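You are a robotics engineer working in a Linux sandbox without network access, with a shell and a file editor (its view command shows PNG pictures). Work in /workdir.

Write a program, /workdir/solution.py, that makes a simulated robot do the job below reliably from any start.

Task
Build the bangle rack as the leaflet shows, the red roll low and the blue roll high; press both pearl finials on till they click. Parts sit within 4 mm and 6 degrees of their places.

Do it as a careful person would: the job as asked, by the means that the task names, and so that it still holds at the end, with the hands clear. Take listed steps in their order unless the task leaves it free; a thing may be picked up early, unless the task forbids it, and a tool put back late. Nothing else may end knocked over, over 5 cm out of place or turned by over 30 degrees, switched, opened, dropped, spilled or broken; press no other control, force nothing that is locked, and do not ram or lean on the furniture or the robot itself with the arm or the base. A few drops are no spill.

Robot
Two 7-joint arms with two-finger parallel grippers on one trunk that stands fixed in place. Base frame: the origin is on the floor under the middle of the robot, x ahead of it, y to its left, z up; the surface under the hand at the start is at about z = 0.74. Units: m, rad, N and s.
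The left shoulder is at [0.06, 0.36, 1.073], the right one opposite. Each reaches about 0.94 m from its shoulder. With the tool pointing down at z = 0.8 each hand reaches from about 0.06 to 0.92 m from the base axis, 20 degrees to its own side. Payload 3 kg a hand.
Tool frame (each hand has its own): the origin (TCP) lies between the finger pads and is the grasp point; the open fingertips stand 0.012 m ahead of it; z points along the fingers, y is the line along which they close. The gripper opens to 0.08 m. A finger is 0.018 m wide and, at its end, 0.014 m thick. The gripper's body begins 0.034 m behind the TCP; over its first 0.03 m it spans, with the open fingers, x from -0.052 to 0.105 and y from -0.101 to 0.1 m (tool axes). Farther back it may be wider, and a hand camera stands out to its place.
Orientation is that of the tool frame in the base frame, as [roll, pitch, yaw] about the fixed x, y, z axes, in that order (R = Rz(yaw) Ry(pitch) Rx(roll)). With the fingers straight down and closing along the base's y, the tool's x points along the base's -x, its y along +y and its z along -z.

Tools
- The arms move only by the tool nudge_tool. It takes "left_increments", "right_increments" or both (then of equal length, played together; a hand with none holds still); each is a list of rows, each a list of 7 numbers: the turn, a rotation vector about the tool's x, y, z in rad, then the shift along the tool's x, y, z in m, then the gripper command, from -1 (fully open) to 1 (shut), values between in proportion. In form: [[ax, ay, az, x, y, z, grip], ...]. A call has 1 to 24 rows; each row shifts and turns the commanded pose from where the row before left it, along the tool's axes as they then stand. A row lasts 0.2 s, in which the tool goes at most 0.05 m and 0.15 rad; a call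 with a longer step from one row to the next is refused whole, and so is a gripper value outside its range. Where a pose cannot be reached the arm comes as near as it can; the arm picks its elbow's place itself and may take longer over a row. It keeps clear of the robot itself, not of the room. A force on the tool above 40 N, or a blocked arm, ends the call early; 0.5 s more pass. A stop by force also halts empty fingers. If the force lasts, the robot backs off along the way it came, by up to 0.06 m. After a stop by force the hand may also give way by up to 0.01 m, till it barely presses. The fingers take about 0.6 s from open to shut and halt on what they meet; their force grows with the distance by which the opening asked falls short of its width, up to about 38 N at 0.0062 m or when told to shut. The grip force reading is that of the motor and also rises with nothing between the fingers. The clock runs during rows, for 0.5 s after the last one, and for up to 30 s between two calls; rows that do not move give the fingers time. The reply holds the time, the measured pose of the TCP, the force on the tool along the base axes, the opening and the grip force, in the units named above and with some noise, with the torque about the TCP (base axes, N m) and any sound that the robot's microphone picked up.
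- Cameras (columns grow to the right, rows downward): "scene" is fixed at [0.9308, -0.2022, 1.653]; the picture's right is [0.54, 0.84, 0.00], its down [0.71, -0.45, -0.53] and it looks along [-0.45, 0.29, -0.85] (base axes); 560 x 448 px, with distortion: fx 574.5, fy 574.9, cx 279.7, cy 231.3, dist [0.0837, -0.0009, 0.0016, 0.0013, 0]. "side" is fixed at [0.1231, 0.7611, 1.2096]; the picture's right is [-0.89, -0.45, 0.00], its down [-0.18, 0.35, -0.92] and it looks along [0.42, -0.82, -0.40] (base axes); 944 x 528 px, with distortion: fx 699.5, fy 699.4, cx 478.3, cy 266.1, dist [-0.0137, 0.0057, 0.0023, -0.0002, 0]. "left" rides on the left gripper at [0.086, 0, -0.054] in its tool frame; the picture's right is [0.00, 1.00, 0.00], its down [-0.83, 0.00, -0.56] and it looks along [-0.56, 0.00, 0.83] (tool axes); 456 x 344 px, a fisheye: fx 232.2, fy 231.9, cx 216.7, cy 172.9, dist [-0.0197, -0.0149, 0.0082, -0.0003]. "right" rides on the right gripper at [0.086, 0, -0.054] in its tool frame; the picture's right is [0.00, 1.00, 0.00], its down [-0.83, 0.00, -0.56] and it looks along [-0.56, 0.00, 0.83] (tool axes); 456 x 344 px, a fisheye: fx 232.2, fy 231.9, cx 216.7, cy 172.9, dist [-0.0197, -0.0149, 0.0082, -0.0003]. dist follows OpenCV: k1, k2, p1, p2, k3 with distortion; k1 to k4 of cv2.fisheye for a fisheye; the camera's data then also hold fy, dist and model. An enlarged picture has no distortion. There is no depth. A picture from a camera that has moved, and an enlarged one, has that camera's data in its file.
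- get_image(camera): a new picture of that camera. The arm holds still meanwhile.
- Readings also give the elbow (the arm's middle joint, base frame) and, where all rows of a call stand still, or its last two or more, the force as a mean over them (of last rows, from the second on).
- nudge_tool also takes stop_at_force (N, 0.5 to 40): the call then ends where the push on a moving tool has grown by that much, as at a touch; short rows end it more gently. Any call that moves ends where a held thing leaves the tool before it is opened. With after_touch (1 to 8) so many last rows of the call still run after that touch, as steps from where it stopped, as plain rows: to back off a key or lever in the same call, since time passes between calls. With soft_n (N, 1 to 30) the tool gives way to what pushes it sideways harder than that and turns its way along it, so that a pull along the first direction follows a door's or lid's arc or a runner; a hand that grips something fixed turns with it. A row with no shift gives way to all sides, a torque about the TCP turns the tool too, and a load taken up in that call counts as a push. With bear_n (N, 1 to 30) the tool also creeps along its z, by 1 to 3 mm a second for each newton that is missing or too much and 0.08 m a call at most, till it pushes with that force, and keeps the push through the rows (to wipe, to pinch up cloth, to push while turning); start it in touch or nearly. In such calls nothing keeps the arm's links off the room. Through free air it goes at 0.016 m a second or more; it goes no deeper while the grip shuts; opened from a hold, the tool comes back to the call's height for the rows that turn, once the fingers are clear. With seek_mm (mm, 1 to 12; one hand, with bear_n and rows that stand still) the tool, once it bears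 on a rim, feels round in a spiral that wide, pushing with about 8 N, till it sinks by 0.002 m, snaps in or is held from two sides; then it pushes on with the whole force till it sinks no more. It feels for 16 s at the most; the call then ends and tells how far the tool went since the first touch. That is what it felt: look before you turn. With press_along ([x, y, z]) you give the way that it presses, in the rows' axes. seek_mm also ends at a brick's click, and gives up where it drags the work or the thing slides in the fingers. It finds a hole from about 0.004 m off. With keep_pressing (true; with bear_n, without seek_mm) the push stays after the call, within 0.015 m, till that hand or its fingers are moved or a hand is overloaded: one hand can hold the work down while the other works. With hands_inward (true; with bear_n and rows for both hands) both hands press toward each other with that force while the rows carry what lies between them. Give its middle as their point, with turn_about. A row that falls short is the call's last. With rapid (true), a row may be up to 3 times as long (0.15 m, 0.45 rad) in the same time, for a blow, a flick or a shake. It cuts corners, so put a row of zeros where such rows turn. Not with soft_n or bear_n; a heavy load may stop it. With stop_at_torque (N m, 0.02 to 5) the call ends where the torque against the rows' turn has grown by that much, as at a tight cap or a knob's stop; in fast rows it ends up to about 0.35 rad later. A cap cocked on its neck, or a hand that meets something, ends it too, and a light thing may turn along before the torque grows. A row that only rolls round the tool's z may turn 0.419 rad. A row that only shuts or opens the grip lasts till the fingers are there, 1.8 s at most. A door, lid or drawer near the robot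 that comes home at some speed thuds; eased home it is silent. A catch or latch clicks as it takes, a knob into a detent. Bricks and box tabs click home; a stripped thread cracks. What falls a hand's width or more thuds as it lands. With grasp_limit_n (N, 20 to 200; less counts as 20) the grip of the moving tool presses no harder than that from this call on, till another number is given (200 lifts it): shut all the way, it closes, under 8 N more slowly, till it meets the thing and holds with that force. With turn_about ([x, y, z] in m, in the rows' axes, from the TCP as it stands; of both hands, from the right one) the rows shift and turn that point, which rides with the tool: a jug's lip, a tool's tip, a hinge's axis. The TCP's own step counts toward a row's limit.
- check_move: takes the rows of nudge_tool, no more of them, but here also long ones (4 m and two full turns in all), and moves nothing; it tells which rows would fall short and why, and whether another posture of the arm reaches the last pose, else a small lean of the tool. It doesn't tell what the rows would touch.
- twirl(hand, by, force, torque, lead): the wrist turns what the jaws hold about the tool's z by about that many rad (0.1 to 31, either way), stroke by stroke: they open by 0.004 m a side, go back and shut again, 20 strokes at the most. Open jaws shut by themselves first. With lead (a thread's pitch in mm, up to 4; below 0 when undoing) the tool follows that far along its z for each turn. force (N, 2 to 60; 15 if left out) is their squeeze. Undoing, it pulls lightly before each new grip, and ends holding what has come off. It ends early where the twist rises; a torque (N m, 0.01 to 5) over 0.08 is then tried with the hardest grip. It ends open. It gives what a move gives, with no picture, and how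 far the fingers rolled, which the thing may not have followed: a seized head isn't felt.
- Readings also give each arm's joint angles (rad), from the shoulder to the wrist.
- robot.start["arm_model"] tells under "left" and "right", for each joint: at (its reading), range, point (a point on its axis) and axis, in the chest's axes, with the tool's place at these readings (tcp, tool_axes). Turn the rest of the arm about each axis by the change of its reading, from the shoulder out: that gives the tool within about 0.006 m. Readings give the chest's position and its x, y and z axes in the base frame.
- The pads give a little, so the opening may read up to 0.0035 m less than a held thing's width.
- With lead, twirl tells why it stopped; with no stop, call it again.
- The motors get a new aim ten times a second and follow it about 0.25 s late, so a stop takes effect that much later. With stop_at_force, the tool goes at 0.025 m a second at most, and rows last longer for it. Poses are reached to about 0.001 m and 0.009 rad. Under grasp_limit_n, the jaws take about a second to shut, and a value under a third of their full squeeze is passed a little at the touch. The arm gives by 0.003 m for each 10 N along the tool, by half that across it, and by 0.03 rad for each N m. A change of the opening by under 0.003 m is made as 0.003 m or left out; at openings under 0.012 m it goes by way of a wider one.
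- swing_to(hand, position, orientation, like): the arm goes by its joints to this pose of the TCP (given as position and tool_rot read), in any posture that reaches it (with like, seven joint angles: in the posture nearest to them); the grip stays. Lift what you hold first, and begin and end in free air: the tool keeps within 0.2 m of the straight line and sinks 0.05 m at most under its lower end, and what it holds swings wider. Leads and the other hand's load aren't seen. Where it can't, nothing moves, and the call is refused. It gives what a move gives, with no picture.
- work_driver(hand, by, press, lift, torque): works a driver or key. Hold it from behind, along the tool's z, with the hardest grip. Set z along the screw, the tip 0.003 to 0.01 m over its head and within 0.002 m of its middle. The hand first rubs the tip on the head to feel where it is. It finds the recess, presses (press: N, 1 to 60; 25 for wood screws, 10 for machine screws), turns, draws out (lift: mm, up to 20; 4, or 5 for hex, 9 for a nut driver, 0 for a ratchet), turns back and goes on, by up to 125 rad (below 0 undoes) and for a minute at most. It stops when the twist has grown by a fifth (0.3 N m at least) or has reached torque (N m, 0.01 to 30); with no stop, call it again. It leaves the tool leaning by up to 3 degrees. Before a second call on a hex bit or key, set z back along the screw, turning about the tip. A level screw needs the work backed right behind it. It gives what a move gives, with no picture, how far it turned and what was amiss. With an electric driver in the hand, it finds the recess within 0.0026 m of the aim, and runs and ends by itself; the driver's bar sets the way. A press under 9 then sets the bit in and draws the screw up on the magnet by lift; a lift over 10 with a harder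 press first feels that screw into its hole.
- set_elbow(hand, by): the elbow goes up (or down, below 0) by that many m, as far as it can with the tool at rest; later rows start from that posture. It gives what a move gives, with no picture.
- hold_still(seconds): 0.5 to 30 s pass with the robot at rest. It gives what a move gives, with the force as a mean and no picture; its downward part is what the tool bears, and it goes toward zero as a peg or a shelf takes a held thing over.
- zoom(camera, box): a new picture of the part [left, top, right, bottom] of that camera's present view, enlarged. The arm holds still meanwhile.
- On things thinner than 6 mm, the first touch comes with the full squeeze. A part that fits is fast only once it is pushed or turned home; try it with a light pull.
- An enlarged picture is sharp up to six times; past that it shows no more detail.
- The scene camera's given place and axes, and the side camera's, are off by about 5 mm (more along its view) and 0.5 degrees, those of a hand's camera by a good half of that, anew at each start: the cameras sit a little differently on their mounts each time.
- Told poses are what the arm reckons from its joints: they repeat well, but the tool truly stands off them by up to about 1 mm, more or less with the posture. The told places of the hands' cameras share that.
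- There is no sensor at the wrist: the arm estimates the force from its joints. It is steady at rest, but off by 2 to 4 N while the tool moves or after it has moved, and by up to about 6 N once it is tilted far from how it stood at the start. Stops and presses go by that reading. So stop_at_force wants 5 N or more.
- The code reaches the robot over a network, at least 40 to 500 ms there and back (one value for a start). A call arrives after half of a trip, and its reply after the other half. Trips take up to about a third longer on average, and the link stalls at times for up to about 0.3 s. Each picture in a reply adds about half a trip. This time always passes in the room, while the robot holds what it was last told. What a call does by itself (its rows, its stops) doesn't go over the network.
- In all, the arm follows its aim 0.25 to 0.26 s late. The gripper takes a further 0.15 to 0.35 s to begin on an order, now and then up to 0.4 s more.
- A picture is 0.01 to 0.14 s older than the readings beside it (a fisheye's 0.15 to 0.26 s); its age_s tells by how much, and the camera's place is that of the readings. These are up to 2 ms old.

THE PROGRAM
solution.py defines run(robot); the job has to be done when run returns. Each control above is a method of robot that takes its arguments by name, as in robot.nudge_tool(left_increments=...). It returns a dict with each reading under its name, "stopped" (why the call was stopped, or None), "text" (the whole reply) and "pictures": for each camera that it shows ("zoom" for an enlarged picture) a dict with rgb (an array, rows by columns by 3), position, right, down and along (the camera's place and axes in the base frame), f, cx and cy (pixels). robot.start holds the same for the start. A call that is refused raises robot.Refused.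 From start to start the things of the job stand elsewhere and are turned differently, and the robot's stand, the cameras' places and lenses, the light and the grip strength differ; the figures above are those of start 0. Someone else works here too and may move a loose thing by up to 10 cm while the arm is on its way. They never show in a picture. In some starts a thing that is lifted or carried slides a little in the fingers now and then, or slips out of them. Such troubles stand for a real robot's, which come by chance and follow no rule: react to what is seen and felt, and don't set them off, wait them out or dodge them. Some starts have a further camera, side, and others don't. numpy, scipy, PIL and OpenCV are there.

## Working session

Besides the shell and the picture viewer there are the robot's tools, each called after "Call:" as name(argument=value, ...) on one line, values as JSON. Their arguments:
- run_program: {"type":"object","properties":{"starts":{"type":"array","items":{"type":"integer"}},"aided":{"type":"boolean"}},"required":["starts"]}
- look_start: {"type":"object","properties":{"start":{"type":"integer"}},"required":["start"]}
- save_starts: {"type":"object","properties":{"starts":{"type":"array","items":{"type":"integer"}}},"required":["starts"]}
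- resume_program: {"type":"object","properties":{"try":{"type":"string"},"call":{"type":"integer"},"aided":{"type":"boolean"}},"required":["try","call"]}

Start 0 reads:
t: 0.0
left_position: [0.54, 0.2086, 1.0833]
left_tool_rot: [-3.14, -0.004, -3.137]
left_contact_force: [0.0, 0.0, 0.0]
left_wrist_torque: [0.0, 0.0, 0.0]
left_width: 0.08
left_gripper_force: 0.1
left_joint angles: [0.216, -0.14, 0.086, 2.197, 0.017, 1.086, 0.297]
left_elbow: [0.0949, 0.345, 1.3971]
right_position: [0.4761, -0.2454, 1.0226]
right_tool_rot: [-3.141, 0.0, -3.142]
right_contact_force: [0.0, 0.0, 0.0]
right_wrist_torque: [0.0, 0.0, 0.0]
right_width: 0.08
right_gripper_force: 0.0
right_joint angles: [0.133, -0.29, 0.134, 2.517, 0.049, 0.913, 0.23]
right_elbow: [0.0472, -0.3511, 1.399]
chest position: [0.0, -0.0001, 1.073]
chest axes: [[1.0, 0.0004, 0.0], [-0.0004, 1.0, 0.0], [0.0, 0.0, 1.0]]
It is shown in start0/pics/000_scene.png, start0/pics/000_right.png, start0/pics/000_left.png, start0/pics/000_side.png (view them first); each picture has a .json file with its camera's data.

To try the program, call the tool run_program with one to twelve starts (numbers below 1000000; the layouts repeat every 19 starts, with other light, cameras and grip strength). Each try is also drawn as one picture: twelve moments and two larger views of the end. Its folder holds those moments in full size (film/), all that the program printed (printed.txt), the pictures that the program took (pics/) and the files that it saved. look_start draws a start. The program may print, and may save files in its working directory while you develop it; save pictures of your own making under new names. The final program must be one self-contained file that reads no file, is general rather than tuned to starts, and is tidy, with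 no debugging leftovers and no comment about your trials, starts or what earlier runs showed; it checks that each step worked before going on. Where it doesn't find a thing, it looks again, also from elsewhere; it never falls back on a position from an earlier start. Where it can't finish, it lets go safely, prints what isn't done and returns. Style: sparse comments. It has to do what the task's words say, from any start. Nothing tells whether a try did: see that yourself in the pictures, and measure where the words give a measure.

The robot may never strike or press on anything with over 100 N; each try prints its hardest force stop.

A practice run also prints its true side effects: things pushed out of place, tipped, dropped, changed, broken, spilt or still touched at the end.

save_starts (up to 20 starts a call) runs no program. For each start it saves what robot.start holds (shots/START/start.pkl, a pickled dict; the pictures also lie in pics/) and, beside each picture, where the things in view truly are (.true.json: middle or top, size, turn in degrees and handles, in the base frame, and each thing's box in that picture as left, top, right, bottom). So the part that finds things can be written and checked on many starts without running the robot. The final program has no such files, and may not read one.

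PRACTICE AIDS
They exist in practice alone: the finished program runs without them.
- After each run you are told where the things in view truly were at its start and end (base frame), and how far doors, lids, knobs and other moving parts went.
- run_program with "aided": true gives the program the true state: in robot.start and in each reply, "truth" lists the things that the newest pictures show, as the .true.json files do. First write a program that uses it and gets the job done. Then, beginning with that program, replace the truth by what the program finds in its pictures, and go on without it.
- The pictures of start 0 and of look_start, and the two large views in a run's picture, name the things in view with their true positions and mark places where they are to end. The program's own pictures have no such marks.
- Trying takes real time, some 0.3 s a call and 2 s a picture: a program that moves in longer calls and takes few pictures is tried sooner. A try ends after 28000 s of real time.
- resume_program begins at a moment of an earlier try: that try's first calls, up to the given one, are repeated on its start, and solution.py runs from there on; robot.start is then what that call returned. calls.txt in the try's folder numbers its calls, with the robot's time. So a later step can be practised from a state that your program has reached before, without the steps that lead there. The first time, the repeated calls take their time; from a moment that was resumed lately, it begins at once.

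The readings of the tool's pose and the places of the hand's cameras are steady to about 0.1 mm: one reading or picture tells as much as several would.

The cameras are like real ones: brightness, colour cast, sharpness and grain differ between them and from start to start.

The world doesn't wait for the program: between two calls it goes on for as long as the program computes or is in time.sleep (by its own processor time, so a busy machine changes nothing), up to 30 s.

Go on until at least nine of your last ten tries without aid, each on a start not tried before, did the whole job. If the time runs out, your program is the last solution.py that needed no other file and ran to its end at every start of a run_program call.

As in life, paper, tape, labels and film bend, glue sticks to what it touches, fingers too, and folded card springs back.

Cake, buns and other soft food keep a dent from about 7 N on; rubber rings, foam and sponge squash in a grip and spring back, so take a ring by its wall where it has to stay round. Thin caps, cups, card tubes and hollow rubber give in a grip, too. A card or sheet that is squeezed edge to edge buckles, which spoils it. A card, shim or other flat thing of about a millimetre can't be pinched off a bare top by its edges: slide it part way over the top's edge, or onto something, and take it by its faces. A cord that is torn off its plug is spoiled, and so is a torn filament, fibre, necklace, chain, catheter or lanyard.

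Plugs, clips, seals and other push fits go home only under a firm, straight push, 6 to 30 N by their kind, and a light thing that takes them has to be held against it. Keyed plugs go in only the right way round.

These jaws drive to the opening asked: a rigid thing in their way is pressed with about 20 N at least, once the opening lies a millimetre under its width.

```bash
cd /workdir; ls -laR . | head -50; nproc; free -g; python3 -c "import cv2, scipy, numpy; print(cv2.__version__, scipy.__version__, numpy.__version__)"; python3 --version
```

```text
.:
total 16
drwxr-xr-x  4 agent agent 4096 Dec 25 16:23 .
drwxr-xr-x 22 root  root  4096 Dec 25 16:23 ..
drwxr-xr-x  2 agent agent 4096 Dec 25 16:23 pics
drwxr-xr-x  3 agent agent 4096 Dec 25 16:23 start0

./pics:
total 8
drwxr-xr-x 2 agent agent 4096 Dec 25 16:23 .
drwxr-xr-x 4 agent agent 4096 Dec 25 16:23 ..

./start0:
total 12
drwxr-xr-x 3 agent agent 4096 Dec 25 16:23 .
drwxr-xr-x 4 agent agent 4096 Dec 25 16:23 ..
drwxr-xr-x 2 agent agent 4096 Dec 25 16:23 pics

./start0/pics:
total 1544
drwxr-xr-x 2 agent agent   4096 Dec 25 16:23 .
drwxr-xr-x 3 agent agent   4096 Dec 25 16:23 ..
-rw-r--r-- 1 agent agent    270 Jan  1  1970 000_left.json
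-rw-r--r-- 1 agent agent 255689 Jan  1  1970 000_left.png
-rw-r--r-- 1 agent agent    268 Jan  1  1970 000_right.json
-rw-r--r-- 1 agent agent 249869 Jan  1  1970 000_right.png
-rw-r--r-- 1 agent agent    272 Jan  1  1970 000_scene.json
-rw-r--r-- 1 agent agent 353990 Jan  1  1970 000_scene.png
-rw-r--r-- 1 agent agent    276 Jan  1  1970 000_side.json
-rw-r--r-- 1 agent agent 686011 Jan  1  1970 000_side.png
2
               total        used        free      shared  buff/cache   available
Mem:               3           0           3           0           0           3
Swap:              0           0           0
4.12.0 1.16.1 2.3.5
Python 3.13.15
```

View /workdir/start0/pics/000_scene.png

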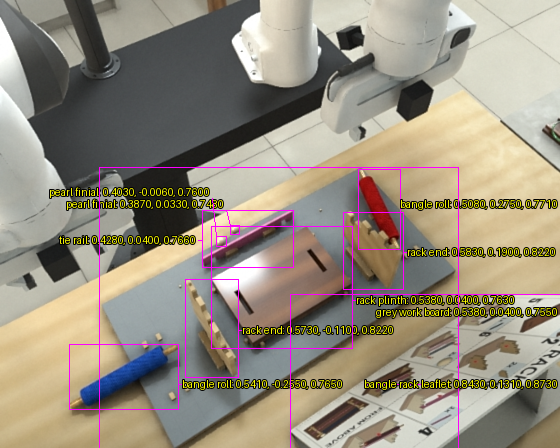

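View /workdir/start0/pics/000_right.png

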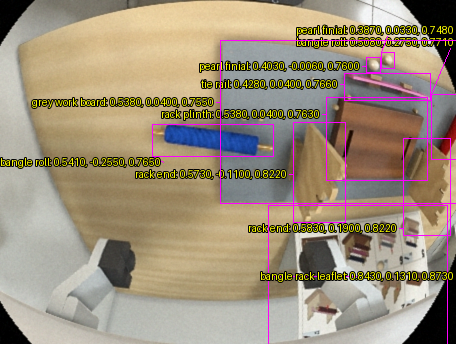

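View /workdir/start0/pics/000_left.png

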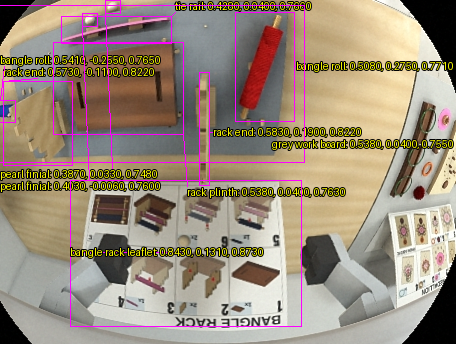

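View /workdir/start0/pics/000_side.png

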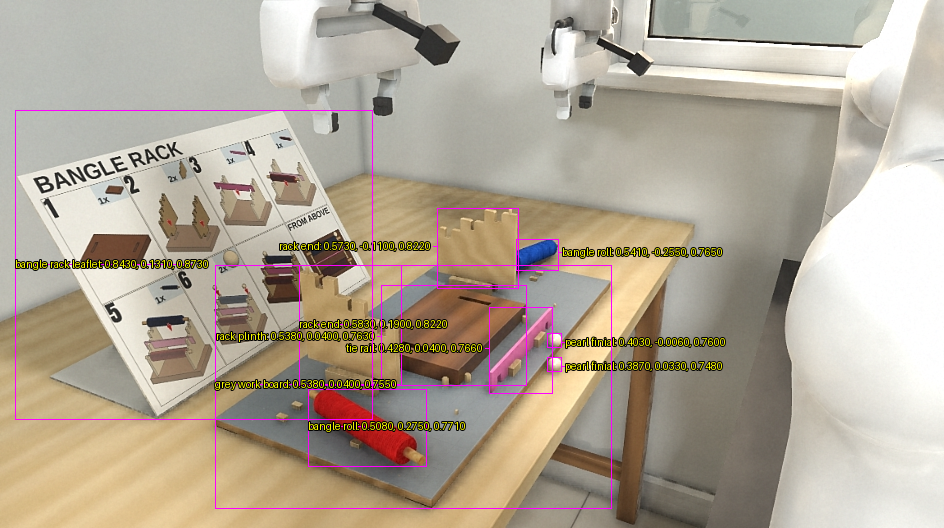

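Call:
save_starts(starts=[0,1,2,3,4,5,6,7,8,9,10,11,12,13,14,15,16,17,18])

```text
shots/0: start.pkl, pics/000_scene.true.json, pics/000_right.true.json, pics/000_left.true.json, pics/000_side.true.json
shots/1: start.pkl, pics/000_scene.true.json, pics/000_right.true.json, pics/000_left.true.json, pics/000_side.true.json
shots/2: start.pkl, pics/000_scene.true.json, pics/000_right.true.json, pics/000_left.true.json, pics/000_side.true.json
shots/3: start.pkl, pics/000_scene.true.json, pics/000_right.true.json, pics/000_left.true.json, pics/000_side.true.json
shots/4: start.pkl, pics/000_scene.true.json, pics/000_right.true.json, pics/000_left.true.json, pics/000_side.true.json
shots/5: start.pkl, pics/000_scene.true.json, pics/000_right.true.json, pics/000_left.true.json, pics/000_side.true.json
shots/6: start.pkl, pics/000_scene.true.json, pics/000_right.true.json, pics/000_left.true.json, pics/000_side.true.json
shots/7: start.pkl, pics/000_scene.true.json, pics/000_right.true.json, pics/000_left.true.json, pics/000_side.true.json
shots/8: start.pkl, pics/000_scene.true.json, pics/000_right.true.json, pics/000_left.true.json, pics/000_side.true.json
shots/9: start.pkl, pics/000_scene.true.json, pics/000_right.true.json, pics/000_left.true.json, pics/000_side.true.json
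shots/10: start.pkl, pics/000_scene.true.json, pics/000_right.true.json, pics/000_left.true.json, pics/000_side.true.json
shots/11: start.pkl, pics/000_scene.true.json, pics/000_right.true.json, pics/000_left.true.json, pics/000_side.true.json
shots/12: start.pkl, pics/000_scene.true.json, pics/000_right.true.json, pics/000_left.true.json, pics/000_side.true.json
shots/13: start.pkl, pics/000_scene.true.json, pics/000_right.true.json, pics/000_left.true.json, pics/000_side.true.json
shots/14: start.pkl, pics/000_scene.true.json, pics/000_right.true.json, pics/000_left.true.json, pics/000_side.true.json
shots/15: start.pkl, pics/000_scene.true.json, pics/000_right.true.json, pics/000_left.true.json, pics/000_side.true.json
shots/16: start.pkl, pics/000_scene.true.json, pics/000_right.true.json, pics/000_left.true.json, pics/000_side.true.json
shots/17: start.pkl, pics/000_scene.true.json, pics/000_right.true.json, pics/000_left.true.json, pics/000_side.true.json
shots/18: start.pkl, pics/000_scene.true.json, pics/000_right.true.json, pics/000_left.true.json, pics/000_side.true.json
```

```bash
cd /workdir; cat start0/pics/*.json; ls -R . | head -80
```

```text
{"position": [0.4528, 0.2082, 1.1369], "right": [-0.0053, 1.0, 0.0], "down": [0.8291, 0.0043, 0.5591], "along": [0.5591, 0.0029, -0.8292], "f": 232.2, "cx": 216.7, "cy": 172.9, "fy": 231.9, "dist": [-0.0197, -0.0149, 0.0082, -0.0003], "model": "fisheye", "age_s": 0.176}{"position": [0.39, -0.2463, 1.0761], "right": [-0.0016, 1.0, 0.0024], "down": [0.8272, -0.0, 0.562], "along": [0.562, 0.0029, -0.8272], "f": 232.2, "cx": 216.7, "cy": 172.9, "fy": 231.9, "dist": [-0.0197, -0.0149, 0.0082, -0.0003], "model": "fisheye", "age_s": 0.213}{"position": [0.9308, -0.2022, 1.653], "right": [0.536, 0.8442, 0.0], "down": [0.714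, -0.4533, -0.5336], "along": [-0.4505, 0.286, -0.8458], "f": 574.5, "cx": 279.7, "cy": 231.3, "fy": 574.9, "dist": [0.0837, -0.0009, 0.0016, 0.0013, 0], "model": "radial", "age_s": 0.105}{"position": [0.1231, 0.7611, 1.2096], "right": [-0.8908, -0.4544, 0.0], "down": [-0.1796, 0.352, -0.9186], "along": [0.4174, -0.8183, -0.3952], "f": 699.5, "cx": 478.3, "cy": 266.1, "fy": 699.4, "dist": [-0.0137, 0.0057, 0.0023, -0.0002, 0], "model": "radial", "age_s": 0.12}.:
pics
shots
start0

./pics:

./shots:
0
1
10
11
12
13
14
15
16
17
18
2
3
4
5
6
7
8
9

./shots/0:
pics
start.pkl

./shots/0/pics:
000_left.json
000_left.png
000_left.true.json
000_right.json
000_right.png
000_right.true.json
000_scene.json
000_scene.png
000_scene.true.json
000_side.json
000_side.png
000_side.true.json

./shots/1:
pics
start.pkl

./shots/1/pics:
000_left.json
000_left.png
000_left.true.json
000_right.json
000_right.png
000_right.true.json
000_scene.json
000_scene.png
000_scene.true.json
000_side.json
000_side.png
000_side.true.json

./shots/10:
pics
start.pkl

./shots/10/pics:
000_left.json
000_left.png
000_left.true.json
000_right.json
000_right.png
000_right.true.json
000_scene.json
000_scene.png
000_scene.true.json
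000_side.json
000_side.png
```

```bash
cd /workdir; cat shots/0/pics/000_scene.true.json; echo; python3 -c "
import pickle
d=pickle.load(open('shots/0/start.pkl','rb'))
for k,v in d.items():
    if k=='pictures':
        for c,p in v.items(): print(c,{a:(b if a!='rgb' else b.shape) for a,b in p.items()})
    else: print(k,':',v)
"
```

```text
{"time_s": 0.0, "things": [{"name": "rack end", "centre": [0.583, 0.19, 0.822], "size": [0.008, 0.13, 0.141], "yaw": -90.0, "tilt": 0, "foot_top_z": [0.752, 0.893], "box": [343, 212, 403, 289]}, {"name": "rack end", "centre": [0.573, -0.11, 0.822], "size": [0.008, 0.13, 0.141], "yaw": 90.0, "tilt": 0, "foot_top_z": [0.752, 0.893], "box": [185, 279, 238, 377]}, {"name": "tie rail", "centre": [0.428, 0.04, 0.766], "size": [0.19, 0.004, 0.028], "yaw": -90.0, "tilt": 0, "foot_top_z": [0.752, 0.78], "box": [202, 210, 293, 267]}, {"name": "bangle roll", "centre": [0.508, 0.275, 0.771], "size": [0.182, 0.03, 0.03], "yaw": -15.0, "tilt": 6, "foot_top_z": [0.752, 0.79], "box": [358, 169, 400, 249]}, {"name": "bangle roll", "centre": [0.541, -0.255, 0.765], "size": [0.182, 0.03, 0.03], "yaw": -95.0, "tilt": 9, "foot_top_z": [0.736, 0.793], "box": [69, 344, 178, 409]}, {"name": "pearl finial", "centre": [0.387, 0.033, 0.748], "size": [0.018, 0.018, 0.016], "yaw": 174.0, "tilt": 0, "foot_top_z": [0.74, 0.756], "box": [230, 225, 239, 234]}, {"name": "pearl finial", "centre": [0.403, -0.006, 0.76], "size": [0.018, 0.018, 0.016], "yaw": -99.0, "tilt": 0, "foot_top_z": [0.752, 0.768], "box": [216, 236, 226, 246]}, {"name": "rack plinth", "centre": [0.538, 0.04, 0.763], "size": [0.2, 0.14, 0.022], "yaw": -90.0, "tilt": 0, "foot_top_z": [0.752, 0.774], "box": [211, 226, 352, 348]}, {"name": "grey work board", "centre": [0.538, 0.04, 0.755], "size":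 [0.56, 0.28, 0.03], "yaw": -90.0, "tilt": 0, "foot_top_z": [0.74, 0.77], "box": [99, 167, 458, 451]}, {"name": "bangle rack leaflet", "centre": [0.843, 0.131, 0.873], "size": [0.42, 0.193, 0.265], "yaw": -89.0, "tilt": 0, "foot_top_z": [0.74, 1.005], "box": [290, 294, 580, 470]}]}
stopped : None
text : t: 0.0
left_position: [0.54, 0.2086, 1.0833]
left_tool_rot: [-3.14, -0.004, -3.137]
left_contact_force: [0.0, 0.0, 0.0]
left_wrist_torque: [0.0, 0.0, 0.0]
left_width: 0.08
left_gripper_force: 0.1
left_joint angles: [0.216, -0.14, 0.086, 2.197, 0.017, 1.086, 0.297]
left_elbow: [0.0949, 0.345, 1.3971]
right_position: [0.4761, -0.2454, 1.0226]
right_tool_rot: [-3.141, 0.0, -3.142]
right_contact_force: [0.0, 0.0, 0.0]
right_wrist_torque: [0.0, 0.0, 0.0]
right_width: 0.08
right_gripper_force: 0.0
right_joint angles: [0.133, -0.29, 0.134, 2.517, 0.049, 0.913, 0.23]
right_elbow: [0.0472, -0.3511, 1.399]
chest position: [0.0, -0.0001, 1.073]
chest axes: [[1.0, 0.0004, 0.0], [-0.0004, 1.0, 0.0], [0.0, 0.0, 1.0]]
t : 0.0
left_position : [0.54, 0.2086, 1.0833]
left_tool_rot : [-3.14, -0.004, -3.137]
left_contact_force : [0.0, 0.0, 0.0]
left_wrist_torque : [0.0, 0.0, 0.0]
left_width : 0.08
left_gripper_force : 0.1
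left_joint angles : [0.216, -0.14, 0.086, 2.197, 0.017, 1.086, 0.297]
left_elbow : [0.0949, 0.345, 1.3971]
right_position : [0.4761, -0.2454, 1.0226]
right_tool_rot : [-3.141, 0.0, -3.142]
right_contact_force : [0.0, 0.0, 0.0]
right_wrist_torque : [0.0, 0.0, 0.0]
right_width : 0.08
right_gripper_force : 0.0
right_joint angles : [0.133, -0.29, 0.134, 2.517, 0.049, 0.913, 0.23]
right_elbow : [0.0472, -0.3511, 1.399]
chest position : [0.0, -0.0001, 1.073]
chest axes : [[1.0, 0.0004, 0.0], [-0.0004, 1.0, 0.0], [0.0, 0.0, 1.0]]
scene {'position': array([ 0.9308, -0.2022,  1.653 ]), 'right': array([0.536 , 0.8442, 0.    ]), 'down': array([ 0.714 , -0.4533, -0.5336]), 'along': array([-0.4505,  0.286 , -0.8458]), 'f': 574.5, 'cx': 279.7, 'cy': 231.3, 'fy': 574.9, 'dist': array([ 0.0837, -0.0009,  0.0016,  0.0013,  0.    ]), 'model': 'radial', 'age_s': 0.105, 'rgb': (448, 560, 3)}
right {'position': array([ 0.39  , -0.2463,  1.0761]), 'right': array([-0.0016,  1.    ,  0.0024]), 'down': array([ 0.8272, -0.    ,  0.562 ]), 'along': array([ 0.562 ,  0.0029, -0.8272]), 'f': 232.2, 'cx': 216.7, 'cy': 172.9, 'fy': 231.9, 'dist': array([-0.0197, -0.0149,  0.0082, -0.0003]), 'model': 'fisheye', 'age_s': 0.213, 'rgb': (344, 456, 3)}
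left {'position': array([0.4528, 0.2082, 1.1369]), 'right': array([-0.0053,  1.    ,  0.    ]), 'down': array([0.8291, 0.0043, 0.5591]), 'along': array([ 0.5591,  0.0029, -0.8292]), 'f': 232.2, 'cx': 216.7, 'cy': 172.9, 'fy': 231.9, 'dist': array([-0.0197, -0.0149,  0.0082, -0.0003]), 'model': 'fisheye', 'age_s': 0.176, 'rgb': (344, 456, 3)}
side {'position': array([0.1231, 0.7611, 1.2096]), 'right': array([-0.8908, -0.4544,  0.    ]), 'down': array([-0.1796,  0.352 , -0.9186]), 'along': array([ 0.4174, -0.8183, -0.3952]), 'f': 699.5, 'cx': 478.3, 'cy': 266.1, 'fy': 699.4, 'dist': array([-0.0137,  0.0057,  0.0023, -0.0002,  0.    ]), 'model': 'radial', 'age_s': 0.12, 'rgb': (528, 944, 3)}
arm_model : {'left': {'at': [0.21694, -0.13928, 0.08482, 2.19737, 0.01676, 1.08577, 0.2974], 'range': [[-2.86234, 2.86234], [-1.72788, 1.72788], [-2.86234, 2.86234], [0.10472, 3.03687], [-2.86234, 2.86234], [-0.57596, 3.12414], [-3.64774, 2.07694]], 'point': [[0.06, 0.36, 0.0], [0.06, 0.36, 0.0], [0.0171, 0.3694, 0.3129], [0.0951, 0.3451, 0.3244], [0.4564, 0.2342, 0.2173], [0.4564, 0.2342, 0.2173], [0.5403, 0.2086, 0.1101]], 'axis': [[0.0, 0.0, -1.0], [0.2153, 0.9765, 0.0], [0.1356, -0.0299, -0.9903], [0.2965, 0.955, 0.0118], [-0.8453, 0.2567, 0.4686], [0.289, 0.9573, -0.003], [0.0034, 0.0021, 1.0]], 'slides': [False, False, False, False, False, False, False], 'tcp': [0.5399, 0.2084, 0.0101], 'tool_axes': [[-1.0, -0.0042, 0.0035], [-0.0042, 1.0, -0.0021], [-0.0034, -0.0021, -1.0]]}, 'right': {'at': [0.13212, -0.29042, 0.13369, 2.51746, 0.04852, 0.91281, 0.23056], 'range': [[-2.86234, 2.86234], [-1.72788, 1.72788], [-2.86234, 2.86234], [0.10472, 3.03687], [-2.86234, 2.86234], [-0.57596, 3.12414], [-3.64774, 2.07694]], 'point': [[0.06, -0.36, 0.0], [0.06, -0.36, 0.0], [-0.0297, -0.3719, 0.3028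], [0.0465, -0.3507, 0.3262], [0.3904, -0.2658, 0.1565], [0.3904, -0.2658, 0.1565], [0.476, -0.2457, 0.0495]], 'axis': [[0.0, 0.0, 1.0], [-0.1318, 0.9913, 0.0], [-0.2839, -0.0377, 0.9581], [-0.2572, 0.9656, -0.0382], [0.7702, 0.181, -0.6116], [-0.2286, 0.9735, 0.0002], [-0.0002, 0.0002, -1.0]], 'slides': [False, False, False, False, False, False, False], 'tcp': [0.476, -0.2457, -0.0505], 'tool_axes': [[-1.0, 0.0, 0.0002], [0.0, 1.0, 0.0002], [-0.0002, 0.0002, -1.0]]}}
```

View /workdir/shots/0/pics/000_side.png

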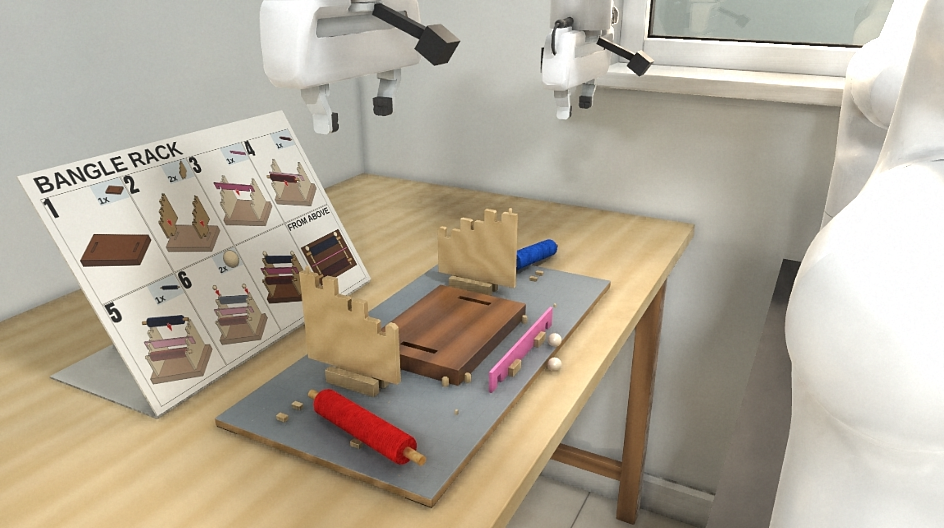

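```bash
cd /workdir; mkdir -p dev; cat > dev/sheet.py <<'E'
import json,glob,pickle,numpy as np,cv2
for s in range(19):
    th={}
    for f in sorted(glob.glob(f'shots/{s}/pics/*.true.json')):
        for t in json.load(open(f))['things']:
            th[(t['name'],tuple(t['centre']))]=t
    d=pickle.load(open(f'shots/{s}/start.pkl','rb'))
    print('---',s,list(d['pictures']),d['left_position'],d['right_position'],d['chest position'], d['pictures']['scene']['position'],d['pictures']['scene']['rgb'].shape,d['pictures']['scene']['f'], d['pictures']['left']['rgb'].shape, d['pictures']['left']['f'], d['pictures']['left'].get('model'))
    for k,t in sorted(th.items()):
        print('  ',t['name'],t['centre'],t['size'],t['yaw'],t['tilt'],t['foot_top_z'])
E
python3 dev/sheet.py
```

```text
--- 0 ['scene', 'right', 'left', 'side'] [0.54, 0.2086, 1.0833] [0.4761, -0.2454, 1.0226] [0.0, -0.0001, 1.073] [ 0.9308 -0.2022  1.653 ] (448, 560, 3) 574.5 (344, 456, 3) 232.2 fisheye
   bangle rack leaflet [0.843, 0.131, 0.873] [0.42, 0.193, 0.265] -89.0 0 [0.74, 1.005]
   bangle roll [0.508, 0.275, 0.771] [0.182, 0.03, 0.03] -15.0 6 [0.752, 0.79]
   bangle roll [0.541, -0.255, 0.765] [0.182, 0.03, 0.03] -95.0 9 [0.736, 0.793]
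   grey work board [0.538, 0.04, 0.755] [0.56, 0.28, 0.03] -90.0 0 [0.74, 0.77]
   pearl finial [0.387, 0.033, 0.748] [0.018, 0.018, 0.016] 174.0 0 [0.74, 0.756]
   pearl finial [0.403, -0.006, 0.76] [0.018, 0.018, 0.016] -99.0 0 [0.752, 0.768]
   rack end [0.573, -0.11, 0.822] [0.008, 0.13, 0.141] 90.0 0 [0.752, 0.893]
   rack end [0.583, 0.19, 0.822] [0.008, 0.13, 0.141] -90.0 0 [0.752, 0.893]
   rack plinth [0.538, 0.04, 0.763] [0.2, 0.14, 0.022] -90.0 0 [0.752, 0.774]
   tie rail [0.428, 0.04, 0.766] [0.19, 0.004, 0.028] -90.0 0 [0.752, 0.78]
--- 1 ['scene', 'right', 'left', 'side'] [0.5751, 0.291, 1.0906] [0.6305, -0.2413, 1.0957] [-0.0001, 0.0002, 1.073] [0.3093 0.0487 1.7576] (448, 560, 3) 483.3 (344, 456, 3) 232.2 fisheye
   bangle rack leaflet [0.804, 0.103, 0.873] [0.42, 0.193, 0.265] -88.0 0 [0.74, 1.005]
   bangle roll [0.523, 0.307, 0.767] [0.182, 0.03, 0.03] 7.0 0 [0.752, 0.782]
   bangle roll [0.528, -0.17, 0.767] [0.182, 0.03, 0.03] -13.0 0 [0.752, 0.782]
   grey work board [0.538, 0.04, 0.755] [0.56, 0.28, 0.03] -90.0 0 [0.74, 0.77]
   pearl finial [0.36, 0.125, 0.749] [0.018, 0.018, 0.016] 56.0 77 [0.735, 0.762]
   pearl finial [0.664, 0.236, 0.76] [0.018, 0.018, 0.016] -129.0 0 [0.752, 0.768]
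   rack end [0.573, -0.11, 0.822] [0.008, 0.13, 0.141] 90.0 0 [0.752, 0.893]
   rack end [0.583, 0.19, 0.822] [0.008, 0.13, 0.141] -90.0 0 [0.752, 0.893]
   rack plinth [0.538, 0.04, 0.763] [0.2, 0.14, 0.022] -90.0 0 [0.752, 0.774]
   tie rail [0.428, 0.04, 0.766] [0.19, 0.004, 0.028] -90.0 0 [0.752, 0.78]
--- 2 ['scene', 'right', 'left', 'side'] [0.4062, 0.0595, 1.0502] [0.5839, -0.3263, 1.0969] [-0.0001, -0.0001, 1.0729] [ 0.344  -0.0321  1.8148] (448, 560, 3) 484.0 (344, 456, 3) 232.2 fisheye
   bangle rack leaflet [0.801, -0.042, 0.873] [0.42, 0.193, 0.265] -97.0 0 [0.74, 1.005]
   bangle roll [0.377, -0.235, 0.767] [0.182, 0.03, 0.03] 56.0 169 [0.749, 0.785]
   bangle roll [0.553, 0.396, 0.755] [0.182, 0.03, 0.03] -16.0 176 [0.739, 0.771]
   grey work board [0.488, -0.01, 0.755] [0.56, 0.28, 0.03] -90.0 0 [0.74, 0.77]
   pearl finial [0.323, 0.052, 0.748] [0.018, 0.018, 0.016] -142.0 120 [0.733, 0.763]
   pearl finial [0.513, -0.304, 0.748] [0.018, 0.018, 0.016] 60.0 0 [0.74, 0.756]
   rack end [0.523, -0.16, 0.822] [0.008, 0.13, 0.141] 90.0 0 [0.752, 0.893]
   rack end [0.533, 0.14, 0.822] [0.008, 0.13, 0.141] -90.0 0 [0.752, 0.893]
   rack plinth [0.488, -0.01, 0.763] [0.2, 0.14, 0.022] -90.0 0 [0.752, 0.774]
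   tie rail [0.378, -0.01, 0.766] [0.19, 0.004, 0.028] -90.0 0 [0.752, 0.78]
--- 3 ['scene', 'right', 'left', 'side'] [0.4068, 0.0575, 1.0491] [0.4585, -0.3771, 1.0983] [-0.0001, -0.0001, 1.0731] [ 0.5349 -0.0754  1.7474] (448, 560, 3) 518.4 (344, 456, 3) 232.2 fisheye
   bangle roll [0.443, 0.2, 0.767] [0.182, 0.03, 0.03] -123.0 0 [0.752, 0.782]
   bangle roll [0.558, -0.295, 0.77] [0.182, 0.03, 0.03] 0.0 0 [0.755, 0.785]
   grey work board [0.538, -0.06, 0.755] [0.56, 0.28, 0.03] -90.0 0 [0.74, 0.77]
   pearl finial [0.421, 0.07, 0.76] [0.018, 0.018, 0.016] -61.0 0 [0.752, 0.768]
   pearl finial [0.542, -0.338, 0.76] [0.018, 0.018, 0.016] -60.0 0 [0.752, 0.768]
   rack end [0.573, -0.21, 0.822] [0.008, 0.13, 0.141] 90.0 0 [0.752, 0.893]
   rack end [0.583, 0.09, 0.822] [0.008, 0.13, 0.141] -90.0 0 [0.752, 0.893]
   rack plinth [0.538, -0.06, 0.763] [0.2, 0.14, 0.022] -90.0 0 [0.752, 0.774]
   tie rail [0.428, -0.06, 0.766] [0.19, 0.004, 0.028] -90.0 0 [0.752, 0.78]
--- 4 ['scene', 'right', 'left', 'side'] [0.6547, 0.1854, 1.076] [0.5688, -0.3293, 1.0155] [0.0001, -0.0, 1.073] [0.071  0.1224 1.7854] (448, 560, 3) 561.9 (344, 456, 3) 232.2 fisheye
   bangle rack leaflet [0.718, -0.032, 0.873] [0.42, 0.193, 0.265] -87.0 0 [0.74, 1.005]
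   bangle roll [0.474, -0.246, 0.766] [0.182, 0.03, 0.03] 70.0 12 [0.734, 0.798]
   bangle roll [0.533, 0.44, 0.755] [0.182, 0.03, 0.03] 169.0 170 [0.738, 0.772]
   grey work board [0.438, 0.04, 0.755] [0.56, 0.28, 0.03] -90.0 0 [0.74, 0.77]
   pearl finial [0.324, 0.259, 0.76] [0.018, 0.018, 0.016] 107.0 0 [0.752, 0.768]
   pearl finial [0.344, -0.083, 0.76] [0.018, 0.018, 0.016] 69.0 0 [0.752, 0.768]
   rack end [0.473, -0.11, 0.822] [0.008, 0.13, 0.141] 90.0 0 [0.752, 0.893]
   rack end [0.483, 0.19, 0.822] [0.008, 0.13, 0.141] -90.0 0 [0.752, 0.893]
   rack plinth [0.438, 0.04, 0.763] [0.2, 0.14, 0.022] -90.0 0 [0.752, 0.774]
   tie rail [0.328, 0.04, 0.766] [0.19, 0.004, 0.028] -90.0 0 [0.752, 0.78]
--- 5 ['scene', 'right', 'left', 'side'] [0.664, 0.2069, 0.9963] [0.4722, -0.224, 1.0667] [0.0, 0.0001, 1.0731] [0.1995 0.0826 1.7184] (448, 560, 3) 548.3 (344, 456, 3) 232.2 fisheye
   bangle rack leaflet [0.779, -0.084, 0.873] [0.42, 0.193, 0.265] -80.0 0 [0.74, 1.005]
   bangle roll [0.48, -0.302, 0.765] [0.182, 0.03, 0.03] -104.0 9 [0.736, 0.794]
   bangle roll [0.508, 0.225, 0.77] [0.182, 0.03, 0.03] 0.0 0 [0.755, 0.785]
   grey work board [0.488, -0.01, 0.755] [0.56, 0.28, 0.03] -90.0 0 [0.74, 0.77]
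   pearl finial [0.489, 0.171, 0.76] [0.018, 0.018, 0.016] -12.0 0 [0.752, 0.768]
   pearl finial [0.602, -0.062, 0.76] [0.018, 0.018, 0.016] -116.0 0 [0.752, 0.768]
   rack end [0.523, -0.16, 0.822] [0.008, 0.13, 0.141] 90.0 0 [0.752, 0.893]
   rack end [0.533, 0.14, 0.822] [0.008, 0.13, 0.141] -90.0 0 [0.752, 0.893]
   rack plinth [0.488, -0.01, 0.763] [0.2, 0.14, 0.022] -90.0 0 [0.752, 0.774]
   tie rail [0.378, -0.01, 0.766] [0.19, 0.004, 0.028] -90.0 0 [0.752, 0.78]
--- 6 ['scene', 'right', 'left', 'side'] [0.5243, 0.1762, 1.0932] [0.6359, -0.2855, 1.0311] [-0.0, 0.0, 1.073] [ 0.3627 -0.1231  1.7505] (448, 560, 3) 446.2 (344, 456, 3) 232.2 fisheye
   bangle rack leaflet [0.877, -0.069, 0.873] [0.42, 0.193, 0.265] -101.0 0 [0.74, 1.005]
   bangle roll [0.509, 0.25, 0.767] [0.182, 0.03, 0.03] 97.0 0 [0.752, 0.782]
   bangle roll [0.614, -0.235, 0.767] [0.182, 0.03, 0.03] -105.0 0 [0.752, 0.782]
   grey work board [0.588, 0.04, 0.755] [0.56, 0.28, 0.03] -90.0 0 [0.74, 0.77]
   pearl finial [0.424, -0.215, 0.748] [0.018, 0.018, 0.016] 51.0 120 [0.733, 0.763]
   pearl finial [0.459, 0.278, 0.76] [0.018, 0.018, 0.016] 4.0 0 [0.752, 0.768]
   rack end [0.623, -0.11, 0.822] [0.008, 0.13, 0.141] 90.0 0 [0.752, 0.893]
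   rack end [0.633, 0.19, 0.822] [0.008, 0.13, 0.141] -90.0 0 [0.752, 0.893]
   rack plinth [0.588, 0.04, 0.763] [0.2, 0.14, 0.022] -90.0 0 [0.752, 0.774]
   tie rail [0.478, 0.04, 0.766] [0.19, 0.004, 0.028] -90.0 0 [0.752, 0.78]
--- 7 ['scene', 'right', 'left', 'side'] [0.4949, 0.2289, 1.0446] [0.448, -0.2567, 1.0196] [-0.0002, -0.0, 1.073] [0.0998 0.0298 1.7311] (448, 560, 3) 544.9 (344, 456, 3) 232.2 fisheye
   bangle rack leaflet [0.781, 0.081, 0.873] [0.42, 0.193, 0.265] -88.0 0 [0.74, 1.005]
   bangle roll [0.424, -0.206, 0.77] [0.182, 0.03, 0.03] -161.0 14 [0.748, 0.792]
   bangle roll [0.433, 0.398, 0.756] [0.182, 0.03, 0.03] -109.0 120 [0.734, 0.778]
   grey work board [0.488, 0.04, 0.755] [0.56, 0.28, 0.03] -90.0 0 [0.74, 0.77]
   pearl finial [0.364, -0.113, 0.76] [0.018, 0.018, 0.016] 97.0 0 [0.752, 0.768]
   pearl finial [0.612, -0.136, 0.76] [0.018, 0.018, 0.016] -108.0 0 [0.752, 0.768]
   rack end [0.523, -0.11, 0.822] [0.008, 0.13, 0.141] 90.0 0 [0.752, 0.893]
   rack end [0.533, 0.19, 0.822] [0.008, 0.13, 0.141] -90.0 0 [0.752, 0.893]
   rack plinth [0.488, 0.04, 0.763] [0.2, 0.14, 0.022] -90.0 0 [0.752, 0.774]
   tie rail [0.378, 0.04, 0.766] [0.19, 0.004, 0.028] -90.0 0 [0.752, 0.78]
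--- 8 ['scene', 'right', 'left', 'side'] [0.4818, 0.0555, 1.0175] [0.5174, -0.4147, 1.0278] [0.0001, -0.0001, 1.0729] [ 0.2429 -0.0798  2.174 ] (448, 560, 3) 607.2 (344, 456, 3) 232.2 fisheye
   bangle roll [0.517, 0.37, 0.755] [0.182, 0.03, 0.03] -153.0 78 [0.737, 0.773]
   bangle roll [0.523, -0.324, 0.767] [0.182, 0.03, 0.03] 76.0 0 [0.752, 0.782]
   grey work board [0.638, -0.06, 0.755] [0.56, 0.28, 0.03] -90.0 0 [0.74, 0.77]
   pearl finial [0.5, -0.044, 0.76] [0.018, 0.018, 0.016] 39.0 0 [0.752, 0.768]
   pearl finial [0.765, -0.252, 0.76] [0.018, 0.018, 0.016] 128.0 0 [0.752, 0.768]
   rack end [0.673, -0.21, 0.822] [0.008, 0.13, 0.141] 90.0 0 [0.752, 0.893]
   rack end [0.683, 0.09, 0.822] [0.008, 0.13, 0.141] -90.0 0 [0.752, 0.893]
   rack plinth [0.638, -0.06, 0.763] [0.2, 0.14, 0.022] -90.0 0 [0.752, 0.774]
   tie rail [0.528, -0.06, 0.766] [0.19, 0.004, 0.028] -90.0 0 [0.752, 0.78]
--- 9 ['scene', 'right', 'left', 'side'] [0.4761, 0.2011, 1.0316] [0.5939, -0.1845, 1.0219] [-0.0, -0.0001, 1.0729] [0.5733 0.0161 1.7565] (448, 560, 3) 507.6 (344, 456, 3) 232.2 fisheye
   bangle rack leaflet [0.826, 0.091, 0.873] [0.42, 0.193, 0.265] -97.0 0 [0.74, 1.005]
   bangle roll [0.626, 0.418, 0.755] [0.182, 0.03, 0.03] -61.0 32 [0.734, 0.776]
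   bangle roll [0.649, 0.036, 0.767] [0.182, 0.03, 0.03] -88.0 12 [0.749, 0.785]
   grey work board [0.538, 0.04, 0.755] [0.56, 0.28, 0.03] -90.0 0 [0.74, 0.77]
   pearl finial [0.407, -0.092, 0.76] [0.018, 0.018, 0.016] -139.0 0 [0.752, 0.768]
   pearl finial [0.531, -0.177, 0.76] [0.018, 0.018, 0.016] 15.0 0 [0.752, 0.768]
   rack end [0.573, -0.11, 0.822] [0.008, 0.13, 0.141] 90.0 0 [0.752, 0.893]
   rack end [0.583, 0.19, 0.822] [0.008, 0.13, 0.141] -90.0 0 [0.752, 0.893]
   rack plinth [0.538, 0.04, 0.763] [0.2, 0.14, 0.022] -90.0 0 [0.752, 0.774]
   tie rail [0.428, 0.04, 0.766] [0.19, 0.004, 0.028] -90.0 0 [0.752, 0.78]
--- 10 ['scene', 'right', 'left', 'side'] [0.5903, 0.1367, 1.0752] [0.4243, -0.3021, 1.0391] [0.0002, -0.0001, 1.073] [ 0.4186 -0.3124  1.712 ] (448, 560, 3) 576.3 (344, 456, 3) 232.2 fisheye
   bangle rack leaflet [0.897, -0.072, 0.873] [0.42, 0.193, 0.265] -88.0 0 [0.74, 1.005]
   bangle roll [0.519, -0.309, 0.767] [0.182, 0.03, 0.03] -25.0 0 [0.752, 0.782]
   bangle roll [0.596, 0.193, 0.767] [0.182, 0.03, 0.03] 137.0 0 [0.752, 0.782]
   grey work board [0.588, -0.06, 0.755] [0.56, 0.28, 0.03] -90.0 0 [0.74, 0.77]
   pearl finial [0.449, 0.133, 0.76] [0.018, 0.018, 0.016] 142.0 0 [0.752, 0.768]
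   pearl finial [0.463, -0.182, 0.76] [0.018, 0.018, 0.016] 50.0 0 [0.752, 0.768]
   rack end [0.623, -0.21, 0.822] [0.008, 0.13, 0.141] 90.0 0 [0.752, 0.893]
   rack end [0.633, 0.09, 0.822] [0.008, 0.13, 0.141] -90.0 0 [0.752, 0.893]
   rack plinth [0.588, -0.06, 0.763] [0.2, 0.14, 0.022] -90.0 0 [0.752, 0.774]
   tie rail [0.478, -0.06, 0.766] [0.19, 0.004, 0.028] -90.0 0 [0.752, 0.78]
--- 11 ['scene', 'right', 'left', 'side'] [0.499, 0.2073, 0.996] [0.5798, -0.2769, 1.094] [-0.0001, 0.0001, 1.0729] [ 0.2334 -0.124   1.7139] (448, 560, 3) 456.1 (344, 456, 3) 232.2 fisheye
   bangle rack leaflet [0.801, 0.027, 0.873] [0.42, 0.193, 0.265] -84.0 0 [0.74, 1.005]
   bangle roll [0.555, 0.171, 0.767] [0.182, 0.03, 0.03] 0.0 117 [0.747, 0.787]
   bangle roll [0.607, -0.02, 0.767] [0.182, 0.03, 0.03] 87.0 29 [0.747, 0.787]
   grey work board [0.488, -0.01, 0.755] [0.56, 0.28, 0.03] -90.0 0 [0.74, 0.77]
   pearl finial [0.431, -0.184, 0.76] [0.018, 0.018, 0.016] -152.0 0 [0.752, 0.768]
   pearl finial [0.491, 0.296, 0.748] [0.018, 0.018, 0.016] 59.0 143 [0.736, 0.76]
   rack end [0.523, -0.16, 0.822] [0.008, 0.13, 0.141] 90.0 0 [0.752, 0.893]
   rack end [0.533, 0.14, 0.822] [0.008, 0.13, 0.141] -90.0 0 [0.752, 0.893]
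   rack plinth [0.488, -0.01, 0.763] [0.2, 0.14, 0.022] -90.0 0 [0.752, 0.774]
   tie rail [0.378, -0.01, 0.766] [0.19, 0.004, 0.028] -90.0 0 [0.752, 0.78]
--- 12 ['scene', 'right', 'left', 'side'] [0.626, 0.2828, 1.0463] [0.5563, -0.2551, 1.0122] [0.0001, 0.0, 1.0731] [0.1496 0.0976 1.7635] (448, 560, 3) 547.9 (344, 456, 3) 232.2 fisheye
   bangle rack leaflet [0.714, -0.011, 0.873] [0.42, 0.193, 0.265] -84.0 0 [0.74, 1.005]
   bangle roll [0.476, 0.242, 0.767] [0.182, 0.03, 0.03] -175.0 0 [0.752, 0.782]
   bangle roll [0.485, -0.149, 0.767] [0.182, 0.03, 0.03] 169.0 71 [0.748, 0.786]
   grey work board [0.438, 0.04, 0.755] [0.56, 0.28, 0.03] -90.0 0 [0.74, 0.77]
   pearl finial [0.244, -0.124, 0.748] [0.018, 0.018, 0.016] 98.0 120 [0.736, 0.76]
   pearl finial [0.541, 0.077, 0.76] [0.018, 0.018, 0.016] 31.0 0 [0.752, 0.768]
   rack end [0.473, -0.11, 0.822] [0.008, 0.13, 0.141] 90.0 0 [0.752, 0.893]
   rack end [0.483, 0.19, 0.822] [0.008, 0.13, 0.141] -90.0 0 [0.752, 0.893]
   rack plinth [0.438, 0.04, 0.763] [0.2, 0.14, 0.022] -90.0 0 [0.752, 0.774]
   tie rail [0.328, 0.04, 0.766] [0.19, 0.004, 0.028] -90.0 0 [0.752, 0.78]
--- 13 ['scene', 'right', 'left', 'side'] [0.4801, 0.0721, 1.0388] [0.592, -0.3371, 1.0582] [0.0001, 0.0001, 1.0731] [0.489  0.0022 1.7569] (448, 560, 3) 588.9 (344, 456, 3) 232.2 fisheye
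   bangle rack leaflet [0.9, -0.121, 0.873] [0.42, 0.193, 0.265] -86.0 0 [0.74, 1.005]
   bangle roll [0.532, -0.26, 0.767] [0.182, 0.03, 0.03] -169.0 27 [0.747, 0.787]
   bangle roll [0.573, 0.136, 0.767] [0.182, 0.03, 0.03] 167.0 34 [0.746, 0.788]
   grey work board [0.588, -0.06, 0.755] [0.56, 0.28, 0.03] -90.0 0 [0.74, 0.77]
   pearl finial [0.655, -0.337, 0.76] [0.018, 0.018, 0.016] 154.0 0 [0.752, 0.768]
   pearl finial [0.706, -0.032, 0.76] [0.018, 0.018, 0.016] 39.0 0 [0.752, 0.768]
   rack end [0.623, -0.21, 0.822] [0.008, 0.13, 0.141] 90.0 0 [0.752, 0.893]
   rack end [0.633, 0.09, 0.822] [0.008, 0.13, 0.141] -90.0 0 [0.752, 0.893]
   rack plinth [0.588, -0.06, 0.763] [0.2, 0.14, 0.022] -90.0 0 [0.752, 0.774]
   tie rail [0.478, -0.06, 0.766] [0.19, 0.004, 0.028] -90.0 0 [0.752, 0.78]
--- 14 ['scene', 'right', 'left', 'side'] [0.4793, 0.076, 1.0226] [0.4509, -0.3165, 1.0698] [-0.0001, 0.0001, 1.073] [ 0.7711 -0.1406  1.7655] (448, 560, 3) 504.3 (344, 456, 3) 232.2 fisheye
   bangle rack leaflet [0.855, -0.056, 0.873] [0.42, 0.193, 0.265] -106.0 0 [0.74, 1.005]
   bangle roll [0.436, 0.142, 0.767] [0.182, 0.03, 0.03] -177.0 0 [0.752, 0.782]
   bangle roll [0.528, -0.354, 0.765] [0.182, 0.03, 0.03] 82.0 9 [0.736, 0.794]
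   grey work board [0.538, -0.06, 0.755] [0.56, 0.28, 0.03] -90.0 0 [0.74, 0.77]
   pearl finial [0.403, 0.004, 0.76] [0.018, 0.018, 0.016] 177.0 0 [0.752, 0.768]
   pearl finial [0.422, -0.18, 0.76] [0.018, 0.018, 0.016] -72.0 0 [0.752, 0.768]
   rack end [0.573, -0.21, 0.822] [0.008, 0.13, 0.141] 90.0 0 [0.752, 0.893]
   rack end [0.583, 0.09, 0.822] [0.008, 0.13, 0.141] -90.0 0 [0.752, 0.893]
   rack plinth [0.538, -0.06, 0.763] [0.2, 0.14, 0.022] -90.0 0 [0.752, 0.774]
   tie rail [0.428, -0.06, 0.766] [0.19, 0.004, 0.028] -90.0 0 [0.752, 0.78]
--- 15 ['scene', 'right', 'left', 'side'] [0.5127, 0.0894, 1.0157] [0.498, -0.3686, 1.0413] [0.0001, -0.0, 1.073] [ 0.4267 -0.1267  1.7749] (448, 560, 3) 488.7 (344, 456, 3) 232.2 fisheye
   bangle roll [0.572, -0.333, 0.767] [0.182, 0.03, 0.03] 87.0 0 [0.752, 0.782]
   bangle roll [0.59, 0.145, 0.767] [0.182, 0.03, 0.03] -12.0 0 [0.752, 0.782]
   grey work board [0.638, -0.06, 0.755] [0.56, 0.28, 0.03] -90.0 0 [0.74, 0.77]
   pearl finial [0.72, 0.261, 0.748] [0.018, 0.018, 0.016] 47.0 120 [0.736, 0.76]
   pearl finial [0.748, -0.161, 0.76] [0.018, 0.018, 0.016] 60.0 0 [0.752, 0.768]
   rack end [0.673, -0.21, 0.822] [0.008, 0.13, 0.141] 90.0 0 [0.752, 0.893]
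   rack end [0.683, 0.09, 0.822] [0.008, 0.13, 0.141] -90.0 0 [0.752, 0.893]
   rack plinth [0.638, -0.06, 0.763] [0.2, 0.14, 0.022] -90.0 0 [0.752, 0.774]
   tie rail [0.528, -0.06, 0.766] [0.19, 0.004, 0.028] -90.0 0 [0.752, 0.78]
--- 16 ['scene', 'right', 'left', 'side'] [0.5097, 0.2196, 1.0374] [0.5792, -0.2056, 1.0521] [-0.0, 0.0001, 1.073] [0.6483 0.0226 1.7438] (448, 560, 3) 497.0 (344, 456, 3) 232.2 fisheye
   bangle rack leaflet [0.84, 0.095, 0.873] [0.42, 0.193, 0.265] -93.0 0 [0.74, 1.005]
   bangle roll [0.466, -0.229, 0.767] [0.182, 0.03, 0.03] 160.0 11 [0.749, 0.784]
   bangle roll [0.568, 0.267, 0.771] [0.182, 0.03, 0.03] -169.0 2 [0.754, 0.789]
   grey work board [0.538, 0.04, 0.755] [0.56, 0.28, 0.03] -90.0 0 [0.74, 0.77]
   pearl finial [0.546, 0.331, 0.748] [0.018, 0.018, 0.016] -104.0 0 [0.74, 0.756]
   pearl finial [0.605, 0.164, 0.76] [0.018, 0.018, 0.016] -94.0 0 [0.752, 0.768]
   rack end [0.573, -0.11, 0.822] [0.008, 0.13, 0.141] 90.0 0 [0.752, 0.893]
   rack end [0.583, 0.19, 0.822] [0.008, 0.13, 0.141] -90.0 0 [0.752, 0.893]
   rack plinth [0.538, 0.04, 0.763] [0.2, 0.14, 0.022] -90.0 0 [0.752, 0.774]
   tie rail [0.428, 0.04, 0.766] [0.19, 0.004, 0.028] -90.0 0 [0.752, 0.78]
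--- 17 ['scene', 'right', 'left', 'side'] [0.4686, 0.2579, 1.0318] [0.5891, -0.1831, 1.0769] [0.0001, -0.0001, 1.0728] [0.3771 0.1453 1.7978] (448, 560, 3) 578.1 (344, 456, 3) 232.2 fisheye
   bangle roll [0.639, -0.354, 0.755] [0.182, 0.03, 0.03] 155.0 130 [0.734, 0.776]
   bangle roll [0.711, 0.314, 0.767] [0.182, 0.03, 0.03] 155.0 11 [0.749, 0.784]
   grey work board [0.638, 0.04, 0.755] [0.56, 0.28, 0.03] -90.0 0 [0.74, 0.77]
   pearl finial [0.76, 0.007, 0.76] [0.018, 0.018, 0.016] 151.0 0 [0.752, 0.768]
   pearl finial [0.787, 0.128, 0.749] [0.018, 0.018, 0.016] -157.0 15 [0.738, 0.76]
   rack end [0.673, -0.11, 0.822] [0.008, 0.13, 0.141] 90.0 0 [0.752, 0.893]
   rack end [0.683, 0.19, 0.822] [0.008, 0.13, 0.141] -90.0 0 [0.752, 0.893]
   rack plinth [0.638, 0.04, 0.763] [0.2, 0.14, 0.022] -90.0 0 [0.752, 0.774]
   tie rail [0.528, 0.04, 0.766] [0.19, 0.004, 0.028] -90.0 0 [0.752, 0.78]
--- 18 ['scene', 'right', 'left', 'side'] [0.5394, 0.2636, 1.0416] [0.5895, -0.2105, 1.0205] [0.0002, -0.0, 1.073] [ 0.1017 -0.0605  1.6911] (448, 560, 3) 481.4 (344, 456, 3) 232.2 fisheye
   bangle rack leaflet [0.759, -0.032, 0.873] [0.42, 0.193, 0.265] -89.0 0 [0.74, 1.005]
   bangle roll [0.382, -0.181, 0.767] [0.182, 0.03, 0.03] 115.0 11 [0.749, 0.785]
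   bangle roll [0.421, 0.317, 0.767] [0.182, 0.03, 0.03] -5.0 9 [0.749, 0.784]
   grey work board [0.488, 0.04, 0.755] [0.56, 0.28, 0.03] -90.0 0 [0.74, 0.77]
   pearl finial [0.424, 0.226, 0.76] [0.018, 0.018, 0.016] 80.0 0 [0.752, 0.768]
   pearl finial [0.653, 0.193, 0.748] [0.018, 0.018, 0.016] 116.0 143 [0.735, 0.761]
   rack end [0.523, -0.11, 0.822] [0.008, 0.13, 0.141] 90.0 0 [0.752, 0.893]
   rack end [0.533, 0.19, 0.822] [0.008, 0.13, 0.141] -90.0 0 [0.752, 0.893]
   rack plinth [0.488, 0.04, 0.763] [0.2, 0.14, 0.022] -90.0 0 [0.752, 0.774]
   tie rail [0.378, 0.04, 0.766] [0.19, 0.004, 0.028] -90.0 0 [0.752, 0.78]
```

```bash
cd /workdir; cat > dev/sheet2.py <<'E'
import numpy as np,cv2,sys
for cam,cols,name in (('scene',3,'sc'),('side',2,'sd')):
    ims=[]
    for s in range(19):
        im=cv2.imread(f'shots/{s}/pics/000_{cam}.png')
        cv2.putText(im,str(s),(5,25),0,0.9,(255,0,255),2)
        ims.append(im)
    n=cols*(3 if cam=='scene' else 3)
    for k in range(0,19,n):
        g=ims[k:k+n]
        while len(g)%cols: g.append(np.zeros_like(g[0]))
        cv2.imwrite(f'dev/{name}{k//n}.png',np.vstack([np.hstack(g[i:i+cols]) for i in range(0,len(g),cols)]))
E
python3 dev/sheet2.py; ls dev
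```

```text
sc0.png
sc1.png
sc2.png
sd0.png
sd1.png
sd2.png
sd3.png
sheet.py
sheet2.py
```

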